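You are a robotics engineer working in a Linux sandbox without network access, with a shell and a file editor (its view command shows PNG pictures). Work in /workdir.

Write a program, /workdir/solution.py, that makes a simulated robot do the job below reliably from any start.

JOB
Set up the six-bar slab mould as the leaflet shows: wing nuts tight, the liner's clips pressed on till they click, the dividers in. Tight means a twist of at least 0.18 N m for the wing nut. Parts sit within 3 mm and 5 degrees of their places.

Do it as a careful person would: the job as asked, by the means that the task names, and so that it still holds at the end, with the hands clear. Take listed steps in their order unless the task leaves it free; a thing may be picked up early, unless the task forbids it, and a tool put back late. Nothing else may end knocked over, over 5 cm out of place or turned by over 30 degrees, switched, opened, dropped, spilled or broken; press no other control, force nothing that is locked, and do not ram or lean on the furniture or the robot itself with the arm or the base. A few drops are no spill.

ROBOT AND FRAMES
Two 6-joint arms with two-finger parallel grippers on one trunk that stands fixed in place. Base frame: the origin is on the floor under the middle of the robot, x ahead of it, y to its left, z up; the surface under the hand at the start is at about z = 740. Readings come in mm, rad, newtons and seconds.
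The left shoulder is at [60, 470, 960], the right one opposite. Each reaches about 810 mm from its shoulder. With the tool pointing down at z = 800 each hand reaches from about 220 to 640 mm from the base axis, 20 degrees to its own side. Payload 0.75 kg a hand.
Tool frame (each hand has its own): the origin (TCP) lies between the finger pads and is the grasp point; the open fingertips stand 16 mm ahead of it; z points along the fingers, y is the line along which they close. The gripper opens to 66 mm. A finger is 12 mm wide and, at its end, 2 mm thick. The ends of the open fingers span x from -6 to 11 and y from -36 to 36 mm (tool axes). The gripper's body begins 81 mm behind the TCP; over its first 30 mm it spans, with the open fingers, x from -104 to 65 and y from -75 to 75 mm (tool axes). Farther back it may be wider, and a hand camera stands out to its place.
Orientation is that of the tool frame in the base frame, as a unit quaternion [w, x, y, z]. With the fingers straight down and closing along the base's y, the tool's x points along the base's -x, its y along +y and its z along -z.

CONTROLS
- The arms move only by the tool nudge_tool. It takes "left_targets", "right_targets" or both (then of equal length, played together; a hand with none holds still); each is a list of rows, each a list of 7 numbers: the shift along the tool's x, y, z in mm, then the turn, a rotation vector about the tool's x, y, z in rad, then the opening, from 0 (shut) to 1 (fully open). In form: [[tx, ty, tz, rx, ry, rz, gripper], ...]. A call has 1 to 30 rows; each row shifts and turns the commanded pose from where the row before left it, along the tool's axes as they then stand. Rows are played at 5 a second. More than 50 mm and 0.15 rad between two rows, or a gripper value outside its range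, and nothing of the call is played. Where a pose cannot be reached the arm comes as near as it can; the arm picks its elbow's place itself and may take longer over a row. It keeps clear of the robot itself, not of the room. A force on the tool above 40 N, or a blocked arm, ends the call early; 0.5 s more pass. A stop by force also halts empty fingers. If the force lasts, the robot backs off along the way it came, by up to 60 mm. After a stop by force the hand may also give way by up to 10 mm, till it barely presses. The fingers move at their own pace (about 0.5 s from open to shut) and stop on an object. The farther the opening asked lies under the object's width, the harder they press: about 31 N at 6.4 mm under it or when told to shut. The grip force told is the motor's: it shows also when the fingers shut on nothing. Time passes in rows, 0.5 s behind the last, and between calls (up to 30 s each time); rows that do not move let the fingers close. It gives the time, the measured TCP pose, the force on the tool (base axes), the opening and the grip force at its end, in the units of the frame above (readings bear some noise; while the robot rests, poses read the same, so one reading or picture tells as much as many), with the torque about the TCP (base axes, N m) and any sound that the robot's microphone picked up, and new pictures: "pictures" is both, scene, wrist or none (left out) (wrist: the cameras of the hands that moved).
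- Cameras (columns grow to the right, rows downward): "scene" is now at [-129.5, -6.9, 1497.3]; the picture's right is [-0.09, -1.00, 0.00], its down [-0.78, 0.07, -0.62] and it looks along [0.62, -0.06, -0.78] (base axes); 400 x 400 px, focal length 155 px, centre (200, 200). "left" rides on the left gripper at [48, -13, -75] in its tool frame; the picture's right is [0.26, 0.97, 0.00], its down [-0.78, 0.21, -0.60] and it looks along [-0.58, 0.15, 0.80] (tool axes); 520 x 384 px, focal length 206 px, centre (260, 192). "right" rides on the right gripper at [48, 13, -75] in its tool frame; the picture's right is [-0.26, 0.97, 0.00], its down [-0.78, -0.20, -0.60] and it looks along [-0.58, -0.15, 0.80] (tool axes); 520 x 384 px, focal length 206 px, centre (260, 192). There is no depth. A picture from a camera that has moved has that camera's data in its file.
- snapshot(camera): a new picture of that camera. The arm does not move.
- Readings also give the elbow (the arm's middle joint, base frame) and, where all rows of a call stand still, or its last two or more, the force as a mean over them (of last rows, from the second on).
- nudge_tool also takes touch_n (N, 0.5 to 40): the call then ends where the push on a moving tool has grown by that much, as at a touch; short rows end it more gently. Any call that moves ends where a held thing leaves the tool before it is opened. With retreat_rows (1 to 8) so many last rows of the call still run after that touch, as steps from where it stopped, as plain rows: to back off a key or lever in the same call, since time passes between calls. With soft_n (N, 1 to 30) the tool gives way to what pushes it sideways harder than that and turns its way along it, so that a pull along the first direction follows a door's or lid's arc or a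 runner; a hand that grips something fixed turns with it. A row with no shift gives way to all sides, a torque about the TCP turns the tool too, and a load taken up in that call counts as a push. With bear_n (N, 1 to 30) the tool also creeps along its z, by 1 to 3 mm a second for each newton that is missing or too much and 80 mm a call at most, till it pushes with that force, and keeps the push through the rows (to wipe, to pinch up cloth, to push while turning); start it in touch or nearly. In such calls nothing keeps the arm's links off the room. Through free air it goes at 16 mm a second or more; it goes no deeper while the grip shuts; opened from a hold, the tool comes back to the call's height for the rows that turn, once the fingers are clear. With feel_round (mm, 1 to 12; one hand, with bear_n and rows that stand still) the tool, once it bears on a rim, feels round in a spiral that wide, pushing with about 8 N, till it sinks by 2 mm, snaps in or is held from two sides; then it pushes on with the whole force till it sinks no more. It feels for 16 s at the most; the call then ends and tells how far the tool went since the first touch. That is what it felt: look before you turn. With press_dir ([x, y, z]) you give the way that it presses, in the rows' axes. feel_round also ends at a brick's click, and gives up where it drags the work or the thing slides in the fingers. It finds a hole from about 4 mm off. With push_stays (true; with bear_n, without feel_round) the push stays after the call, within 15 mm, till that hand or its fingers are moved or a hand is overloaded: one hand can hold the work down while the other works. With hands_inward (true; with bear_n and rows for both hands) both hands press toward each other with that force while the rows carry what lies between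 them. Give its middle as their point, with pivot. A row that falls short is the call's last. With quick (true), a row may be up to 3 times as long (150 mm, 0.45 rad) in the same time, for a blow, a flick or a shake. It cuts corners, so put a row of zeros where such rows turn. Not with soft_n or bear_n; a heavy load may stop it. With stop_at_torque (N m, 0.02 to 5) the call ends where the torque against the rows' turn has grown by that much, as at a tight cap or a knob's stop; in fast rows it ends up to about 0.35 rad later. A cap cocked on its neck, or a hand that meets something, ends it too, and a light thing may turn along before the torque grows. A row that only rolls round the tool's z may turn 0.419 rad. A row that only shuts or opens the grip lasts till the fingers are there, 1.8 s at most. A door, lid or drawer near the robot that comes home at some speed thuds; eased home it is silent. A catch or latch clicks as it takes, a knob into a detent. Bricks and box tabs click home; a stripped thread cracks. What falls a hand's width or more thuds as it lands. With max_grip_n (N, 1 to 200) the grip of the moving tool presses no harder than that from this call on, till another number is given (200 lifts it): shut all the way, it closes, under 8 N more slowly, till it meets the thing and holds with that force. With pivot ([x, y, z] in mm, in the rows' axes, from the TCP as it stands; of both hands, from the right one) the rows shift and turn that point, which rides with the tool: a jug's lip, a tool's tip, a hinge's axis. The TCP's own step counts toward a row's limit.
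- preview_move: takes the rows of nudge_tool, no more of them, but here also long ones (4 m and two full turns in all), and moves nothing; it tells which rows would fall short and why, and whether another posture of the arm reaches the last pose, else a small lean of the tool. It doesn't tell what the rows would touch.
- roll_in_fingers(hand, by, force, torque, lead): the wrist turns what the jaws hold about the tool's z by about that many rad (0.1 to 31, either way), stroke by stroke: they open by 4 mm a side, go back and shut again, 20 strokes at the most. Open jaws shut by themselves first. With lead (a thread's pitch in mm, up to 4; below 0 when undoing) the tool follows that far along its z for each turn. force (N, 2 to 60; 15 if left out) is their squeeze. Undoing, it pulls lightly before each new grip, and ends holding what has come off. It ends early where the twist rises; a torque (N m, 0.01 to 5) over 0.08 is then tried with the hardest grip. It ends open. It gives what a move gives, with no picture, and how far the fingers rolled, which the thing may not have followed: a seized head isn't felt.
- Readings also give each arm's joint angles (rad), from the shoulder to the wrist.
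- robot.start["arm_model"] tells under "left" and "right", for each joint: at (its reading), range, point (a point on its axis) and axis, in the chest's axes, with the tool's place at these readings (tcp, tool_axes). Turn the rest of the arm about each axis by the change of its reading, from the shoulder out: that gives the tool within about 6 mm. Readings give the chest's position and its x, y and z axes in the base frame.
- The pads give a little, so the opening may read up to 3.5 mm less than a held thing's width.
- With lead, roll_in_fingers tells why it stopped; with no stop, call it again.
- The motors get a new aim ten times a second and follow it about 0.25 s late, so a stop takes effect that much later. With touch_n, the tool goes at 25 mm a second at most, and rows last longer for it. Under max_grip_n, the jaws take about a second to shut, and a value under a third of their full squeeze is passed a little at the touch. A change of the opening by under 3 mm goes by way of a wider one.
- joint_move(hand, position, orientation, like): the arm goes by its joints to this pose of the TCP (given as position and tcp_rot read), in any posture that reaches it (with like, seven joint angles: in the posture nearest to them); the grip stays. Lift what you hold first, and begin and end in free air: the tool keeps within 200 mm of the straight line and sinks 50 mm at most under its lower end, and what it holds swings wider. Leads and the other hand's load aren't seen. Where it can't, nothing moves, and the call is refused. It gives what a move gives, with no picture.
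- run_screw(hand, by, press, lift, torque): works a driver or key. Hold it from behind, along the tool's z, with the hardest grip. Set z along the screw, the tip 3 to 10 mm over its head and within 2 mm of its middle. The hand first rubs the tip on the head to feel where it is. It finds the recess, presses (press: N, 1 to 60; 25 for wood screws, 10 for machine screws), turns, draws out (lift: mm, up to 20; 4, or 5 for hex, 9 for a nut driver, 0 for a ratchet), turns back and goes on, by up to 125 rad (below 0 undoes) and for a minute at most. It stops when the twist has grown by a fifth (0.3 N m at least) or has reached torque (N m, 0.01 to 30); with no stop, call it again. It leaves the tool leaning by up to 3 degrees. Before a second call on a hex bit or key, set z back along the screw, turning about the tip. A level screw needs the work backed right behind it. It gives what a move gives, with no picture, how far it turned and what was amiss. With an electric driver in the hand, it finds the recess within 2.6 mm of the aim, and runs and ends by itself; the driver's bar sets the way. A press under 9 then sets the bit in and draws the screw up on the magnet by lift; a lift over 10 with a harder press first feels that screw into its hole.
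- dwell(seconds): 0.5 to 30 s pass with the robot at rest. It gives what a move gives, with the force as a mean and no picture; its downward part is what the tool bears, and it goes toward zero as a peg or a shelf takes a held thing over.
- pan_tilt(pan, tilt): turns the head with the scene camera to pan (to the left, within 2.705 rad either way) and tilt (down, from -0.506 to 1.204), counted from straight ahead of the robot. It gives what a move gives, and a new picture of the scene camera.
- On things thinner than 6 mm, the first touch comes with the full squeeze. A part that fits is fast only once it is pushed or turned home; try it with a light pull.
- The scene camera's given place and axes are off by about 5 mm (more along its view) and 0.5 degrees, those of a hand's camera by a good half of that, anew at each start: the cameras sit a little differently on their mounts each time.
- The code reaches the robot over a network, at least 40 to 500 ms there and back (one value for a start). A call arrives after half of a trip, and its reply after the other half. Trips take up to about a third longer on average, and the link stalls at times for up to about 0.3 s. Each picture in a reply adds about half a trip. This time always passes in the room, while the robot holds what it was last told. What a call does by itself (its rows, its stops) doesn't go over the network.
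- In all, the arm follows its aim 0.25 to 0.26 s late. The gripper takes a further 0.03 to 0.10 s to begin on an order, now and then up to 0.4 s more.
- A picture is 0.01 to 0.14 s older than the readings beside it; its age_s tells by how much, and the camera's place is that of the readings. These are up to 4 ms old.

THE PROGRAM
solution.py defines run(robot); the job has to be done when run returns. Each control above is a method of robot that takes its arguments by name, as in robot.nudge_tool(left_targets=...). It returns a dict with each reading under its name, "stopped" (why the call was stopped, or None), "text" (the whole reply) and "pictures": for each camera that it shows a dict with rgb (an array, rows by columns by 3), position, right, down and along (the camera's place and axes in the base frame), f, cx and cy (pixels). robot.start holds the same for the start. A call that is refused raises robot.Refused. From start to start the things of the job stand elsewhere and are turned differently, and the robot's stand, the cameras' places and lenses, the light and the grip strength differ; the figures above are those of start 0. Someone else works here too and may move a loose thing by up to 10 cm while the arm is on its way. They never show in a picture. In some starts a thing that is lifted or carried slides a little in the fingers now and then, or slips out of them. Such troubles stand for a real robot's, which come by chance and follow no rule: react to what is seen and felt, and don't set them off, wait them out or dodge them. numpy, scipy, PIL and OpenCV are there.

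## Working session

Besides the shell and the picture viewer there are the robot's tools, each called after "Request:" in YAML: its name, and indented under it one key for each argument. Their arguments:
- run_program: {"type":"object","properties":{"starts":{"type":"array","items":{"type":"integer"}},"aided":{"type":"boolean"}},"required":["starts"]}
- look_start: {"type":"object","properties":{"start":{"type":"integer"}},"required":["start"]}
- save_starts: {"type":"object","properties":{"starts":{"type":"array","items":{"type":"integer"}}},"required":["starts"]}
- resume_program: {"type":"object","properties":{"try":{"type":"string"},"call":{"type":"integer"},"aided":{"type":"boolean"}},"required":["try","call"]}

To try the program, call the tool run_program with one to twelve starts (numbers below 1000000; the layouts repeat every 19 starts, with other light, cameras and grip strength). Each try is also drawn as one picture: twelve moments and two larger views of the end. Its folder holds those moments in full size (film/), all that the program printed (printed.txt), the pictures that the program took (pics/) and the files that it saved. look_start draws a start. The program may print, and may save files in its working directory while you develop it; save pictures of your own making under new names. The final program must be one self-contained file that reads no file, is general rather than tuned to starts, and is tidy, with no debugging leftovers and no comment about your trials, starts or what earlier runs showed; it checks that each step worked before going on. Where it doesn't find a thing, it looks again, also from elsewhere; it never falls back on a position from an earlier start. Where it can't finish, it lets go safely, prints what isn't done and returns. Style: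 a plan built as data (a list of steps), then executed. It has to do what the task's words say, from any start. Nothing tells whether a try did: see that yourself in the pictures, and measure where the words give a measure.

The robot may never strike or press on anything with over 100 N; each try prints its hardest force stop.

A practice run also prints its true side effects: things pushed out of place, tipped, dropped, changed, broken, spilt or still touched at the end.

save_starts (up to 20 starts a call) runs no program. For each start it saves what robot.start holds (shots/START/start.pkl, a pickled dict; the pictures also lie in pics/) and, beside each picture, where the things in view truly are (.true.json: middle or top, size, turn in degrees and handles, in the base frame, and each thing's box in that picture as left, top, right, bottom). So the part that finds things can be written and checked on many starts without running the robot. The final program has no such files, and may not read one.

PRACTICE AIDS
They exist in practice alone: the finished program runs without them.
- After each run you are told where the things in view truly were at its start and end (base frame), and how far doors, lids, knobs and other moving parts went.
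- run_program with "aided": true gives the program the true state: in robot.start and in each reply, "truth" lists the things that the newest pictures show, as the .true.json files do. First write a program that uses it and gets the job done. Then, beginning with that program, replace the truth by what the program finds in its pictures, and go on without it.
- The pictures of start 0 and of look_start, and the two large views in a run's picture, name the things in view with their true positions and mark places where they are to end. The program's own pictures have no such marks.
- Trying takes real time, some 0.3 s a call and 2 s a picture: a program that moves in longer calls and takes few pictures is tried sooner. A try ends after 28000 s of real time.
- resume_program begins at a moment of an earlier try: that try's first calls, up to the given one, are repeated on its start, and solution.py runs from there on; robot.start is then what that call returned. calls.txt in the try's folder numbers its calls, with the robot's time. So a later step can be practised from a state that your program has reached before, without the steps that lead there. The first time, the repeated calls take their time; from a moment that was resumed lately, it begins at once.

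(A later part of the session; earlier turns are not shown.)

```bash
cd /workdir; wc -l src/*.py; ls
```

```text
    97 src/a_geometry.py
   202 src/b_shapes.py
   233 src/c_vision.py
   116 src/d_arm.py
   230 src/e_world.py
   209 src/f_moves.py
   299 src/g_find.py
   299 src/h_plan.py
   498 src/i_skills.py
    56 src/j_job.py
  2239 total
__pycache__
build.py
cams.pkl
cols.npy
dev
dimfit.py
dimfit2.py
dims.pkl
dims.py
dv.py
e1.py
ed.py
fit.py
geo.py
kin.py
lg.sh
mkviews.py
mont.py
ov.py
pics
prog.py
runs
shots
skip.txt
solution.py
src
src_036
start0
states
t1.py
t10.py
t11.py
t12.py
t13.py
t2.pkl
t2.py
t3.py
t4.py
t5.py
t6.py
t7.py
t8.py
t9.py
truth.pkl
u1.py
u10.py
u11.py
u12.py
u13.py
u14.py
u15.py
u2.py
u3.py
u4.py
u5.py
u6.py
u7.py
u8.py
u9.py
v
vs
vv.py
w1.py
w2.py
w2.sh
w3.py
w4.py
w5.py
x1.py
x2.py
x3.py
x4.py
x5.py
```

```bash
cd /workdir; cat src/a_*.py src/b_*.py
```

```text
"""Set up the six-bar slab mould with two soft arms and their hand cameras.

All poses are 4x4 matrices in the frame of the green board: origin in the middle of its top, x away from the
robot, y to the left, z up, in mm. One Kalman filter holds the poses of the parts and the errors of both arms,
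and every hand picture corrects it by the edges of the parts' models. PLAN, at the end, lists the work.
"""
from collections import Counter
from contextlib import suppress
from dataclasses import dataclass
from functools import lru_cache
from itertools import chain, islice, product

import cv2
import numpy as np
from scipy import ndimage
from scipy.spatial import ConvexHull, cKDTree
from scipy.spatial.transform import Rotation


class Trouble(Exception):
    """A step did not work out."""


# ---------------------------------------------------------------- poses

X, Y, Z = np.eye(3)
DEGREE = np.pi / 180


def frame(rotation=None, origin=(0, 0, 0)):
    pose = np.eye(4)
    if rotation is not None:
        pose[:3, :3] = rotation
    pose[:3, 3] = origin
    return pose


def shift(x=0.0, y=0.0, z=0.0):
    return frame(None, (x, y, z))


def turn(axis, angle):
    """Rotation about axis 0, 1 or 2; an array of angles gives an array of poses."""
    angle = np.asarray(angle, float)
    pose = np.broadcast_to(np.eye(4), angle.shape + (4, 4)).copy()
    i, j = (axis + 1) % 3, (axis + 2) % 3
    pose[..., i, i] = pose[..., j, j] = np.cos(angle)
    pose[..., j, i] = np.sin(angle)
    pose[..., i, j] = -np.sin(angle)
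    return pose


def inverse(pose):
    return np.linalg.inv(pose)


def apply(pose, points):
    return np.asarray(points, float) @ np.swapaxes(pose[..., :3, :3], -1, -2) + (
        pose[:3, 3] if pose.ndim == 2 else pose[..., None, :3, 3])


def from_vector(step):
    return frame(Rotation.from_rotvec(step[3:]).as_matrix(), step[:3])


def to_vector(pose):
    return np.r_[pose[:3, 3], Rotation.from_matrix(pose[:3, :3]).as_rotvec()]


def adjoint(pose):
    """Carries a small motion (shift, turn) from the axes of a pose to the outer ones."""
    rotation, result = pose[:3, :3], np.zeros((6, 6))
    result[:3, :3] = result[3:, 3:] = rotation
    result[:3, 3:] = np.cross(pose[:3, 3], rotation.T).T
    return result


def norm(vectors):
    return np.linalg.norm(vectors, axis=-1)


def unit(vectors):
    return vectors / (norm(vectors)[..., None] + 1e-12)


def heading(pose):
    return np.arctan2(pose[1, 0], pose[0, 0])


def spread(shift_mm, turn_degrees):
    """Covariance of a pose from standard deviations, each one number or three."""
    return np.diag(np.r_[np.ones(3) * shift_mm, np.ones(3) * turn_degrees * DEGREE] ** 2)


def settled(pose, floor):
    """The upright pose nearest to this one, standing at the floor's height."""
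    return shift(pose[0, 3], pose[1, 3], floor) @ turn(2, heading(pose))


# ---------------------------------------------------------------- models of the things

# Tones of each material (see `tones`) on a face that looks up and on an upright one, and how much its hue varies.
COLOURS = {
    'room': ((4.3, 0.1, -0.2), (4.3, 0.1, -0.2), 0.6), 'table': ((4.9, 0, 0), (4.0, 0, -0.1), 0.12),
    'green': ((4.95, -0.23, -0.23), (3.9, 0.1, -0.5), 0.15), 'base': ((5.5, 0.08, -0.4), (3.9, 0.7, -1.2), 0.3),
    'wood': ((5.15, 0.5, -0.7), (4.35, 0.7, -1.2), 0.33), 'batten': ((5.3, 0.4, -0.65), (4.0, 0.45, -0.85), 0.3),
    'white': ((5.5, 0.05, -0.07), (5.05, 0.07, -0.16), 0.15), 'blue': ((5.2, -0.85, 0.6), (4.2, -0.5, 0.5), 0.35),
    'steel': ((5.1, 0.05, -0.1), (4.5, 0.1, -0.2), 0.5), 'hole': ((3.7, 0.7, -1.0), (3.7, 0.7, -1.0), 0.8),
    'black': ((4.4, 0.05, -0.05), (3.7, 0.0, -0.2), 0.38)}
MATERIALS = list(COLOURS)
MAX_FACES = 14


class Solid:
    """A convex piece of one material."""

    def __init__(self, points, material):
        self.points, self.material = np.array(points, float), MATERIALS.index(material)
        self.hull = ConvexHull(self.points)
        _, first = np.unique(np.round(self.hull.equations, 4), axis=0, return_index=True)
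        planes = self.hull.equations[first]
        self.planes = np.resize(planes, (MAX_FACES, 4))
        on_plane = (np.abs(self.points @ planes[:, :3].T + planes[:, 3]) < 1e-3).astype(int)
        self.edges = self.points[np.argwhere(np.triu(on_plane @ on_plane.T >= 2, 1))]
        self.corners = np.array(list(product(*zip(self.points.min(0), self.points.max(0)))))

    def skin(self, step):
        """Points all over the surface, about `step` apart."""
        found = []
        for a, b, c in self.points[self.hull.simplices]:
            count = int(2 * max(norm(b - a), norm(c - a), norm(c - b)) / step) + 1
            i, j = np.triu_indices(count + 1)
            found.append(a + np.outer(i, b - a) / count + np.outer(count - j, c - a) / count)
        found = np.vstack(found)
        _, first = np.unique(np.floor(found / step), axis=0, return_index=True)
        return np.vstack([self.points, found[first]])


def block(xs, ys, zs, material):
    return Solid(list(product(xs, ys, zs)), material)


def taper(low, high, material):
    """The solid between two rectangles, each given as (xs, ys, z)."""
    return Solid([(x, y, z) for xs, ys, z in (low, high) for x in xs for y in ys], material)


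def rod(x, y, radius, zs, material):
    angles = np.arange(12) * np.pi / 6
    return Solid([(x + radius * np.cos(a), y + radius * np.sin(a), z) for a in angles for z in zs], material)


class Shape:
    """Solids that move as one, with points along their edges."""

    def __init__(self, solids, step=1.0):
        self.solids = solids
        self.planes = np.array([solid.planes for solid in solids])
        self.corners = np.array([solid.corners for solid in solids])
        self.materials = np.array([solid.material for solid in solids])
        self.points = np.vstack([solid.points for solid in solids])
        self.low, self.high = self.points.min(0), self.points.max(0)
        self.centre, self.radius = (self.low + self.high) / 2, norm(self.high - self.low) / 2
        dots, steps = [], []
        for start, end in np.vstack([solid.edges for solid in solids]):
            count = int(round(norm(end - start) / step))
            dots += [start + np.outer(np.arange(count) + 0.5, end - start) / max(count, 1)]
            steps += [np.tile((end - start) / max(count, 1), (count, 1))]
        self.dots, self.steps = np.vstack(dots), np.vstack(steps)

    @lru_cache(maxsize=None)
    def skin(self, step):
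        return np.vstack([solid.skin(step) for solid in self.solids])


def depth_outside(shape, points):
    """Roughly how far each point lies outside a shape; negative inside."""
    return (points @ np.swapaxes(shape.planes[..., :3], 1, 2) + shape.planes[:, None, :, 3]).max(2).min(0)


BOTH = (1, -1)
TABLE = -9.4
BASE_X, BASE_TOP, WALL_TOP, STUD_TOP = 40.0, 14.0, 76.0, 84.0
STUD_X, STUD_Y, GROOVE_Y, LINER_FLOOR = 74.0, 128.0, 101.5, 4.0


def board_shape():
    """The table, the board, the battens round the base and the rack of the dividers."""
    solids = [block((-150, 150), (-425, 425), (TABLE, -0.6), 'green'),
              block((-204, 612), (-600, 600), (TABLE - 30, TABLE), 'table')]
    for s in BOTH:
        solids += [block((BASE_X + s * 96, BASE_X + s * 106), (-87, 87), (0, 7), 'batten'),
                   block((BASE_X - 57.5, BASE_X + 57.5), (s * 146, s * 156), (0, 7), 'batten')]
        solids += [block(xs, (-308 + s * 40, -292 + s * 40), (0, 20), 'batten')
                   for xs in ((-140, -127), (-123, -82), (-78, -37), (-33, -20))]
    return Shape(solids, 2.0)


def base_shape(x0=0.0):
    studs = [rod(x0 + x * STUD_X, y * STUD_Y, 2.8, (BASE_TOP, STUD_TOP), 'steel') for x, y in product(BOTH, BOTH)]
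    return Shape([block((x0 - 95, x0 + 95), (-145, 145), (2, BASE_TOP), 'base')] + studs)


def long_wall_shape():
    """Its grooves are on the +y side."""
    solids = [block((-145, 145), (-9, 3), (0, 62), 'wood'),
              block((7 - GROOVE_Y, GROOVE_Y - 7), (3, 9), (0, 62), 'wood')]
    for s in BOTH:
        solids += [block((s * (GROOVE_Y + 7), s * 145), (3, 9), (0, 62), 'wood'),
                   rod(s * STUD_Y, 0, 3.6, (-0.05, 62.05), 'hole')]
    return Shape(solids)


def liner_shape():
    solids = [block((-94, 94), (-64, 64), (0, LINER_FLOOR), 'white')]
    for s in BOTH:
        solids += [block((-94, 94), (s * 60, s * 64), (0, 62), 'white'),
                   block((s * 90, s * 94), (-64, 64), (0, 62), 'white')]
        solids += [block((s * 85, s * 90), (k * 2.1, k * 4.1), (LINER_FLOOR, 44), 'white') for k in BOTH]
    return Shape(solids)


def divider_shape(half_length, slots, back):
    """A plate whose slots, at the given places along it, leave only the heights `back`."""
    ends = [-half_length] + [x + s * 2.6 for x in slots for s in (-1, 1)] + [half_length]
    solids = [block(ends[i:i + 2], (-1.5, 1.5), (0, 56), 'blue') for i in range(0, len(ends), 2)]
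    return Shape(solids + [block((-half_length, half_length), (-1.5, 1.5), back, 'blue')])


def clip_shape():
    solids = [block((-15.1, 15.1), (-13.4, 13.4), (17.2, 28.4), 'black')]
    for s in BOTH:
        hip, knee, toe = (((-half, half), (s * (outer - 1.4), s * outer), z)
                          for half, outer, z in ((15.1, 13.4, 17.2), (16, 14.2, 6), (16, 15.6, 0)))
        solids += [taper(knee, hip, 'black'), taper(toe, knee, 'black')]
    return Shape(solids)


def nut_shape():
    outline = ((6, 2), (12, 4.2), (17.5, 12.5), (14.6, 17.5), (11.6, 18), (9.1, 17.8), (6, 9))
    wings = [Solid([(s * x, y, z) for x, z in outline for y in (-1.3, 1.3)], 'steel') for s in BOTH]
    return Shape([rod(0, 0, 6.3, (0, 9), 'steel'), rod(0, 0, 3.1, (8, 9.05), 'hole')] + wings)


@lru_cache(maxsize=None)
def hand_shape(opening, side):
    """Fingers, gripper body, camera and wrist in the tool's axes; the camera is turned to one side."""
    solids = []
    for s in BOTH:
        tip, knuckle, root, foot = (
            (xs, (s * (opening / 2 + inner), s * (opening / 2 + outer)), z) for xs, inner, outer, z in (
                ((-5, 6), 0, 2.5, 16), ((-17, 19.5), 3, 23, -38), ((-24, 28), 5, 26, -58), ((-24, 24), 0, 26, -81)))
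        solids += [taper(tip, knuckle, 'black'), taper(knuckle, root, 'black'), taper(root, foot, 'black')]
    camera = apply(turn(2, -0.26 * side), list(product((28, 63), (-20, 20), (-111, -72))))
    solids += [block((-30, 30), (-75, 75), (-111, -81), 'black'), Solid(camera, 'black'),
               block((-104, -30), (-24, 24), (-122, -81), 'black'), block((-36, 36), (-36, 36), (-235, -111), 'black')]
    return Shape(solids, 50.0)


HALF_TURN = turn(2, np.pi)


@dataclass(frozen=True, eq=False)
class Kind:
    name: str
    shape: Shape
    mass: float = 0.0
    twins: tuple = (np.eye(4), HALF_TURN)  # the poses in which it looks the same
    lying: tuple = ()  # the turns (axis, degrees) at which it can lie other than upright

    @property
    def small(self):
        return self.shape.radius < 40

    def resting(self, rotation):
        """The pose in which it is turned so and rests on the origin."""
        points = apply(rotation, self.shape.points)
        return shift(*-(points.min(0) + points.max(0))[:2] / 2, -points[:, 2].min()) @ rotation

    def rests(self):
        """The poses in which it stands or lies on the origin."""
        return [self.resting(turn(axis, angle * DEGREE)) for axis, angle in ((0, 0),) + self.lying]


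def upended(height):
    return shift(z=height) @ turn(1, np.pi)


BOARD = Kind('board', board_shape())
BASE = Kind('base', base_shape())
EMPTY_NEST = Kind('board with the base', Shape(BOARD.shape.solids + base_shape(BASE_X).solids))
LONG_WALL = Kind('long wall', long_wall_shape(), 0.19, (np.eye(4), upended(62)), ((0, 90), (0, -90)))
END_WALL = Kind('end wall', Shape([block((-70.5, 70.5), (-6, 6), (0, 62), 'wood')]), 0.06,
                (np.eye(4), HALF_TURN, upended(62), upended(62) @ HALF_TURN), ((0, 90),))
NUT = Kind('wing nut', nut_shape(), 0.01, lying=((0, 104), (1, 35)))
LINER = Kind('liner', liner_shape(), 0.2)
CLIP = Kind('clip', clip_shape(), 0.01, lying=((0, 90), (1, 90), (0, 180)))
LONG_DIVIDER = Kind('long divider', divider_shape(89, (-30, 30), (0, 27)), 0.03, lying=((0, 90),))
SHORT_DIVIDER = Kind('short divider', divider_shape(59, (0,), (29, 56)), 0.02, lying=((0, 90),))
```

```bash
cd /workdir; cat src/c_*.py src/d_*.py
```

```text
# ---------------------------------------------------------------- pictures and edges

RANDOM = np.random.default_rng(0)
MODEL_ERROR = 0.22  # mm
TOP_TONES, SIDE_TONES, HUE_SPREAD = (np.array(column, np.float32) for column in zip(*COLOURS.values()))
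ROOM, STEEL, GREEN = (MATERIALS.index(name) for name in ('room', 'steel', 'green'))


def tones(rgb):
    """Brightness, redness and blueness, on a scale that a change of light only shifts."""
    red, green, blue = np.moveaxis(np.log(np.asarray(rgb, np.float32) + 12), -1, 0)
    return np.stack([(red + green + blue) / 3, 2.5 * (red - green), 2.5 * (blue - green)], -1)


def lookup(image, pixels, outside=None):
    border = dict(borderMode=cv2.BORDER_REPLICATE) if outside is None else dict(borderValue=outside)
    return cv2.remap(image, np.ascontiguousarray(pixels, np.float32), None, cv2.INTER_LINEAR, **border)


class View:
    """A picture with the pose of its camera; `hidden` marks the pixels that show the robot."""

    def __init__(self, picture, camera):
        self.camera, self.focal = camera, picture['f']
        self.middle = np.array([picture['cx'], picture['cy']]) - 0.5
        self.rgb = cv2.GaussianBlur(picture['rgb'].astype(np.float32), (0, 0), 0.6)
        self.light = cv2.GaussianBlur((picture['rgb'].astype(np.float32) / 255) ** 2.2, (0, 0), 0.6)
        self.tones = tones(self.rgb)
        self.size = np.array(self.rgb.shape[1::-1])
        self.hidden = np.zeros(self.rgb.shape[:2], np.float32)
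        self.depth = np.full(self.hidden.shape, 1e6, np.float32)

    def pixels(self, local):
        return local[..., :2] / np.maximum(local[..., 2:], 1.0) * self.focal + self.middle

    def project(self, points):
        return self.pixels(apply(inverse(self.camera), points))

    def backdrop(self, things):
        """What the known things put behind each pixel: its depth, its material and whether it faces up."""
        pixels = np.stack(np.meshgrid(*(np.arange(1.5, size, 4) for size in self.size)), -1)
        depth, _, material, normal = cast(self.camera, things, (pixels.reshape(-1, 2) - self.middle) / self.focal)
        return [values.reshape(pixels.shape[:2]).repeat(4, 0).repeat(4, 1) for values in (depth, material, normal[:, 2] > 0.7)]

    def green_tint(self, things):
        """The camera's colour cast, from how the green board shows."""
        hues = (self.tones[(self.backdrop(things)[1] == GREEN) & (self.hidden == 0)] - TOP_TONES[GREEN]) * (0, 1, 1)
        hues = hues[norm(hues) < 0.35]
        return np.median(hues, 0) if len(hues) else np.zeros(3)

    def outline(self, clouds, grow=0):
        """The pixels within the outlines of convex clouds of points."""
        mask = np.zeros(self.hidden.shape, np.uint8)
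        for cloud in clouds:
            local = apply(inverse(self.camera), cloud)
            ahead, behind = local[local[:, 2] >= 4], local[local[:, 2] < 4]
            if len(ahead):
                share = (ahead[:, None, 2:] - 4) / (ahead[:, None, 2:] - behind[:, 2:])
                cut = (ahead[:, None] + share * (behind - ahead[:, None])).reshape(-1, 3)
                cv2.fillConvexPoly(mask, cv2.convexHull(np.rint(self.pixels(np.vstack([ahead, cut]))).astype(np.int32)), 1)
        return (cv2.dilate if grow > 0 else cv2.erode)(mask, np.ones((2 * abs(grow) + 1,) * 2)) > 0

    def hide(self, clouds):
        """Hides what is dark or grey within the outlines of these clouds."""
        level = self.rgb.max(2)
        dark = (level < 75) & self.outline(clouds, 5)
        sheen = (level < 130) & (self.rgb.min(2) > 0.88 * level) & self.outline(clouds)
        hidden = cv2.morphologyEx((dark | sheen).astype(np.uint8), cv2.MORPH_CLOSE, np.ones((5, 5)))
        self.hidden = cv2.dilate(hidden, np.ones((5, 5))).astype(np.float32)


def cast(camera, things, slopes):
    """Follows rays (x/z, y/z in the camera) into things, given as (shape, pose).

    Returns for each ray the depth, the thing's number, its material and the normal of the face that it hits."""
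    planes, corners = [], []
    for shape, pose in things:
        local = inverse(pose) @ camera
        planes.append(shape.planes @ local)
        corners.append(apply(inverse(local), shape.corners))
    planes, corners = np.vstack(planes), np.vstack(corners)
    owner = np.concatenate([np.full(len(shape.solids), i) for i, (shape, _) in enumerate(things)])
    materials = np.concatenate([shape.materials for shape, _ in things])
    flat = corners[..., :2] / np.maximum(corners[..., 2:], 1e-3)
    low, high = flat.min(1), flat.max(1)
    near = np.flatnonzero((corners[..., 2].max(1) > 0) & (low < slopes.max(0)).all(1) & (high > slopes.min(0)).all(1))
    ray, solid = np.nonzero(((slopes[:, None] > low[near]) & (slopes[:, None] < high[near])).all(2))
    solid = near[solid]
    faces = planes[solid]
    rate = faces[..., 0] * slopes[ray, :1] + faces[..., 1] * slopes[ray, 1:] + faces[..., 2]
    reach = -faces[..., 3] / np.where(np.abs(rate) < 1e-12, 1e-12, rate)
    entry = np.where(rate < 0, reach, -np.inf)
    face, entry = entry.argmax(1), entry.max(1)
    hits = np.flatnonzero((entry > 1) & (entry < np.where(rate >= 0, reach, np.inf).min(1)))
    hits = hits[np.argsort(-entry[hits])]
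    depth, thing = np.full(len(slopes), 1e6), np.full(len(slopes), -1)
    material, normal = np.zeros(len(slopes), int), np.zeros((len(slopes), 3))
    depth[ray[hits]], thing[ray[hits]] = entry[hits], owner[solid[hits]]
    material[ray[hits]], normal[ray[hits]] = materials[solid[hits]], faces[hits, face[hits], :3] @ camera[:3, :3].T
    return depth, thing, material, normal


class Edges:
    """Points on the visible edges of one shape in one view, and what should show on either side of them."""

    def __init__(self, view, shape, pose, others):
        self.view = view
        local = inverse(view.camera) @ pose
        points = apply(local, shape.dots)
        pixels = view.pixels(points)
        keep = np.flatnonzero((points[:, 2] > 15) & (pixels > 2).all(1) & (pixels < view.size - 3).all(1))
        along = 10 * (view.pixels(points[keep] + 0.1 * shape.steps[keep] @ local[:3, :3].T) - pixels[keep])
        gap = np.clip(norm(along).sum() / 900, 2.0, 6.0)
        spaced = np.diff(np.floor(np.cumsum(norm(along)) / gap + 0.5), prepend=0) > 0
        keep, across = keep[spaced], unit(along[spaced])[:, ::-1] * (-1, 1)
        self.count = 0
        if len(keep) < 6:
            return
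        sides = np.vstack([pixels[keep] + offset * across for offset in (0.05, -0.05, 1.6, -1.6)])
        depth, thing, material, normal = (
            found.reshape(4, len(keep), *found.shape[1:])
            for found in cast(view.camera, [(shape, pose)] + others, (sides - view.middle) / view.focal))
        own = points[keep, 2]
        slack = 0.4 + 0.004 * own
        visible = (depth[:2].min(0) > own - slack) & ((thing[:2] == 0) & (np.abs(depth[:2] - own) < 4 * slack)).any(0)
        visible &= ((material[0] != material[1]) | ((normal[0] * normal[1]).sum(1) < 0.8)
                    | (np.abs(depth[0] - depth[1]) > 4 * slack))
        keep, material, up = keep[visible], material[:, visible], np.clip(normal[:, visible, 2:], 0, 1)
        self.count, self.pixels, self.across = len(keep), pixels[keep], across[visible]
        expected = TOP_TONES[material] * up + SIDE_TONES[material] * (1 - up)
        self.expected, self.hue_spread = expected[2:], HUE_SPREAD[material[2:]]
        self.any_colour = np.isin(material[2:], (ROOM, STEEL)).any(0)
        self.plain = norm(self.expected[0] - self.expected[1]) < 0.25
        points = points[keep]
        self.blur = MODEL_ERROR * view.focal / points[:, 2]
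        pull = self.across * view.focal / points[:, 2:]
        pull = np.c_[pull, -(pull * points[:, :2]).sum(1) / points[:, 2]] @ local[:3, :3]
        self.jacobian = np.c_[pull, np.cross(shape.dots[keep], pull)]

    def search(self, reach):
        """Looks across each edge, in half pixels: how well a step in colour fits there, and its exact offset."""
        offsets = np.arange(-reach - 3, reach + 3.01, 0.5)
        line = self.pixels[:, None] + self.across[:, None] * offsets[:, None]
        along = self.across[:, None, ::-1] * (1.2, -1.2)
        tone, light = (sum(lookup(image, line + k * along) for k in (-1, 0, 1)) / 3
                     for image in (self.view.tones, self.view.light))
        step, sharpness = tone[:, 9:-3] - tone[:, 3:-9], norm(light[:, 7:-5] - light[:, 5:-7])
        contrast = self.expected[0] - self.expected[1]
        agreement = (unit(step) * unit(contrast)[:, None]).sum(2)
        agreement[self.any_colour | self.plain] = 0.8
        score = np.clip((agreement - 0.2) / 0.5, 0, 1) * norm(step) ** 2 / (norm(step) ** 2 + 0.12 ** 2)
        for side, expected, width in zip((tone[:, 10:-2], tone[:, 2:-10]), self.expected, self.hue_spread):
            width = width + 0.12 * norm(contrast[:, 1:])
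            score *= 0.15 + 0.85 * np.exp(-0.125 * (norm(side[..., 1:] - expected[:, None, 1:]) / width[:, None]) ** 4)
        before, here, after = sharpness[:, :-2], sharpness[:, 1:-1], sharpness[:, 2:]
        peak = np.pad((here > before) & (here >= after), ((0, 0), (1, 1)))
        fine = np.pad(0.25 * (before - after) / np.minimum(before - 2 * here + after, -1e-9), ((0, 0), (1, 1)))
        hidden = lookup(self.view.hidden, line[:, 6:-6]) > 0.1
        return score * peak * ~hidden, offsets[6:-6] + np.clip(fine, -0.25, 0.25), hidden


@dataclass
class Fit:
    """A shape laid on pictures: its pose, what they tell about it, and the share of its edges that was found."""
    pose: np.ndarray
    information: np.ndarray
    count: int
    share: float

    @property
    def merit(self):
        """The share, less what chance may add to it when there are few edges."""
        return self.share - 1.2 / np.sqrt(self.count + 1)


def rough_step(score, hidden, jacobian, prior, mean, doubt):
    """Draws poses and breeds the best ones: finds the right edges where many lie within `doubt` pixels."""
    middle, weight = score.shape[1] // 2, inverse(prior)
    seen = jacobian.T @ jacobian / len(jacobian)
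    rows = np.arange(len(score))[::len(score) // 250 + 1]
    steps, brood, width = np.zeros((1, 6)), 700, doubt
    for sigma in np.geomspace(max(doubt / 3, 0.9), 0.8, 4):
        scatter = np.linalg.cholesky(inverse(weight * doubt / width / 1.5 + seen / (2 * width) ** 2))
        steps = np.vstack([steps, np.repeat(steps, brood, 0) + RANDOM.standard_normal((len(steps) * brood, 6)) @ scatter.T])
        near = ndimage.gaussian_filter1d(score[rows], 2 * sigma, axis=1, mode='constant') * 5 * sigma
        table = np.log(0.25 + np.where(hidden[rows], 0.3, np.minimum(near, 1)))
        table[:, [0, -1]] = np.log(0.3)
        columns = np.clip(np.rint(2 * steps @ jacobian[rows].T) + middle, 0, 2 * middle).astype(int)
        merit = 0.3 * table[np.arange(len(rows)), columns].sum(1) - 0.5 * ((steps - mean) @ weight * (steps - mean)).sum(1)
        steps, brood, width = steps[np.argsort(-merit)[:20]], 25, 0.15 * sigma
    return steps[0]


def fit_shape(views, shape, believed, prior, others, start=None):
    """Moves a shape, within the prior covariance of its believed pose, until its edges lie on those of the views."""
    pose, weight, fit, doubt = believed if start is None else start, inverse(prior), None, None
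    for _ in range(4):
        edges = [found for found in (Edges(view, shape, pose, others) for view in views) if found.count]
        if sum(found.count for found in edges) < 8:
            return None
        jacobian = np.vstack([found.jacobian for found in edges])
        doubt = doubt or np.sqrt(np.percentile((jacobian @ prior * jacobian).sum(1), 80))
        reach = int(np.clip(3.5 * doubt + 1, 3, 36))
        score, offset, hidden = map(np.vstack, zip(*(found.search(reach) for found in edges)))
        mean = to_vector(inverse(pose) @ believed)
        step = rough_step(score, hidden, jacobian, prior, mean, doubt) if doubt > 1 else np.zeros(6)
        blur, plain = (np.concatenate([getattr(found, name) for found in edges]) for name in ('blur', 'plain'))
        for sigma in np.hypot.outer((1.3, 1.0, 0.8, 0.55, 0.55), blur):
            miss = offset - (jacobian @ step)[:, None]
            near = score * np.exp(-0.5 * (miss / sigma[:, None]) ** 2)
            found = near.sum(1)
            trust = found / (found + 0.15) / (3 * sigma ** 2)
            information = jacobian.T @ (jacobian * trust[:, None])
            pull = jacobian.T @ (trust * (near * miss).sum(1) / (found + 1e-9))
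            step = step + np.linalg.solve(information + weight, pull + weight @ (mean - step))
        moved = jacobian @ step
        shown = ~hidden[np.arange(len(moved)), np.clip(np.rint(2 * moved) + 2 * reach, 0, 4 * reach).astype(int)]
        pose = pose @ from_vector(step)
        worth = shown * (1 - 0.5 * plain)
        fit = Fit(pose, information, int(shown.sum()), float(np.minimum(2 * found, 1) @ worth / max(worth.sum(), 1)))
        doubt = min(0.35 * np.abs(moved).max(), 0.6 * doubt)
        if np.abs(moved).max() < 2.5:
            break
    return fit


def best_fit(views, shape, believed, prior, others, tries):
    """The best of several fits that begin at different poses."""
    starts = [None] + [believed @ from_vector(step) for step in RANDOM.multivariate_normal(np.zeros(6), prior, tries - 1)]
    fits = [fit_shape(views, shape, believed, prior, others, start) for start in starts]
    return max(filter(None, fits), key=lambda fit: fit.merit, default=None)


# ---------------------------------------------------------------- one arm

FULL_OPENING = 66.0
UPPER_ARM, FOREARM, HAND_LENGTH = np.hypot(60, 300), 300.0, 200.0
JOINT_RANGE = np.array([[-1.2, 2.2], [-1.7, 1.21], [0.1, 2.9], [-2.9, 2.9], [-1.75, 2.0], [-2.98, 2.98]])
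SAG = np.array([0, 2.65, 2.0, 19, 7, 0]) * 1e-3  # rad for each N m of weight
FRICTION = np.array([6, 4.5, 3, 1, 1, 3]) * 1e-3  # rad that a joint trails its command
FRICTION_BY_LOAD = np.array([0, 1, 1, 0, 0, 0]) * 1e-3
LEVER = np.array([500, 500, 400, 120, 200, 80])  # roughly how far the hand moves for one rad of each joint
FOREARM_SKIN = rod(0, 0, 42, (0, FOREARM), 'black').skin(20)


def read_pose(reply, name):
    return frame(Rotation.from_quat(np.roll(reply[name + '_tcp_rot'], -1)).as_matrix(), reply[name + '_position'])


def read_camera(picture):
    axes = np.column_stack([picture[axis] for axis in ('right', 'down', 'along')])
    return frame(Rotation.from_matrix(axes).as_matrix(), picture['position'])


class Arm:
    """Kinematics of an arm, with what has been learnt about its errors."""

    def __init__(self, name, side, reply, board):
        self.name, self.side = name, side
        self.shoulder = shift(60, 470 * side, 960)
        self.base = inverse(board) @ self.shoulder
        self.offsets, self.wobble = np.zeros(6), np.zeros(6)
        self.held, self.grasp, self.hold, self.grip = None, None, 0.0, FULL_OPENING
        self.sightings, self.tints = 0, []
        self.read(reply)
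        self.mount = inverse(self.shoulder @ self.links(self.joints)[6]) @ read_camera(reply['pictures'][name])
        self.aim = None  # the joint angles of the commanded pose, while they are known

    def links(self, joints):
        """Frames of the six joints and of the tool, from the shoulder."""
        pose, frames = np.eye(4), []
        for i, link in enumerate((0, 0, (60, 0, 300), (0, 0, FOREARM), 0, 0)):
            angle = joints[..., i]
            pose = pose @ frame(None, link) @ (turn(1, angle) if i in (1, 2, 4) else turn(2, -self.side * angle))
            frames.append(pose)
        return frames + [pose @ shift(z=HAND_LENGTH)]

    def axes(self, frames):
        """A point on each joint's axis, and its direction."""
        return (np.array([pose[:3, 3] for pose in frames[:6]]),
                np.array([pose[:3, 1] if i in (1, 2, 4) else -self.side * pose[:3, 2] for i, pose in enumerate(frames[:6])]))

    def read(self, reply):
        """Takes the joint angles from a reply, refined by its finer reading of the tool's place."""
        joints = np.delete(reply[self.name + '_joint angles'], 2)
        frames = self.links(joints)
        origins, axes = self.axes(frames)
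        jacobian = np.cross(axes, frames[6][:3, 3] - origins).T
        miss = reply[self.name + '_position'] - apply(self.shoulder, frames[6][:3, 3])
        self.joints = joints + jacobian.T @ np.linalg.solve(jacobian @ jacobian.T + 300 ** 2 * np.eye(3), miss)
        self.opening = reply[self.name + '_grip_width']
        self.twist = reply[self.name + '_ft_torque'] @ frames[6][:3, 2]

    def tool(self, joints=None):
        joints = self.joints if joints is None else joints
        return self.base @ self.links(joints + self.offsets)[6] @ from_vector(self.wobble)

    def camera(self):
        return self.tool() @ self.mount

    def solve(self, poses, near=None):
        """Joint angles for tool poses, and how awkward they are: infinitely so out of reach."""
        poses = inverse(self.base) @ poses @ inverse(from_vector(self.wobble))
        wrist = poses[..., :3, 3] - HAND_LENGTH * poses[..., :3, 2]
        distance, bend = norm(wrist), np.arctan2(60, 300)
        yaw = np.arctan2(wrist[..., 1], wrist[..., 0])
        shoulder = np.arctan2(norm(wrist[..., :2]), wrist[..., 2]) - bend - np.arccos(
            np.clip((UPPER_ARM ** 2 + distance ** 2 - FOREARM ** 2) / (2 * UPPER_ARM * distance), -1, 1))
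        elbow = bend + np.arccos(np.clip((distance ** 2 - UPPER_ARM ** 2 - FOREARM ** 2) / (2 * UPPER_ARM * FOREARM), -1, 1))
        rest = inverse(turn(2, yaw) @ turn(1, shoulder + elbow)) @ poses
        choices = np.stack([np.stack([
            -self.side * yaw, shoulder, elbow, -self.side * np.arctan2(s * rest[..., 1, 2], s * rest[..., 0, 2]),
            s * np.arccos(np.clip(rest[..., 2, 2], -1, 1)),
            -self.side * np.arctan2(s * rest[..., 2, 1], -s * rest[..., 2, 0])], -1) for s in BOTH]) - self.offsets
        room = np.minimum(choices - JOINT_RANGE[:, 0], JOINT_RANGE[:, 1] - choices).min(-1)
        cost = (np.maximum(distance - 570, 0) / 20) ** 2 + 3 * np.exp(-(choices[..., 4] / 0.25) ** 2)
        cost = cost + 0.15 * choices[..., 3] ** 2 + 1.5 * (choices[..., 4] < 0) + np.exp(-np.maximum(room, 0) / 0.1)
        cost = np.where((room > 0) & (distance < 603), cost, np.inf)
        flipped = np.argmin(cost if near is None else norm((choices - near)[..., :5]), axis=0) == 1
        return np.where(flipped[..., None], choices[1], choices[0]), np.where(flipped, cost[1], cost[0])

    def weight(self, joints, push=0.0):
        """Torque about each joint, in N m, of gravity and of pushing down with so many newtons."""
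        frames = self.links(joints)
        point = apply(self.held.place, self.held.kind.shape.centre) if self.held else (0, 0, 16)
        masses = [(1, 0.8, (42, 0, 210)), (2, 0.75, (0, 0, 195)), (6, 0.9, (-8, 0, -110)),
                  (6, (self.held.kind.mass if self.held else 0.0) - push / 9.81, point)]
        origins, axes = self.axes(frames)
        return sum((np.cross(apply(frames[link], centre) - origins, -9.81e-3 * mass * Z) * axes).sum(1)
                   * (np.arange(6) <= link) for link, mass, centre in masses)

    def command(self, joints, before, push=0.0):
        """The command that brings the soft joints from `before` to `joints`."""
        weight = self.weight(joints, push)
        way = np.clip((joints - before) * LEVER / 0.3, -1, 1)
        return joints - SAG * weight + way * (FRICTION + FRICTION_BY_LOAD * np.abs(weight))

    def shape(self, opening=None):
        return hand_shape(round(self.opening if opening is None else opening), self.side)

    def cloud(self, joints, step=12, opening=None):
        """Points on the hand, on what it holds and on the forearm."""
        points = self.shape(opening).skin(step)
        if self.held:
            points = np.vstack([points, apply(self.held.place, self.held.kind.shape.skin(step))])
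        frames = self.links(joints + self.offsets)
        return np.concatenate([apply(self.base @ frames[6], points), apply(self.base @ frames[2], FOREARM_SKIN)], -2)
```

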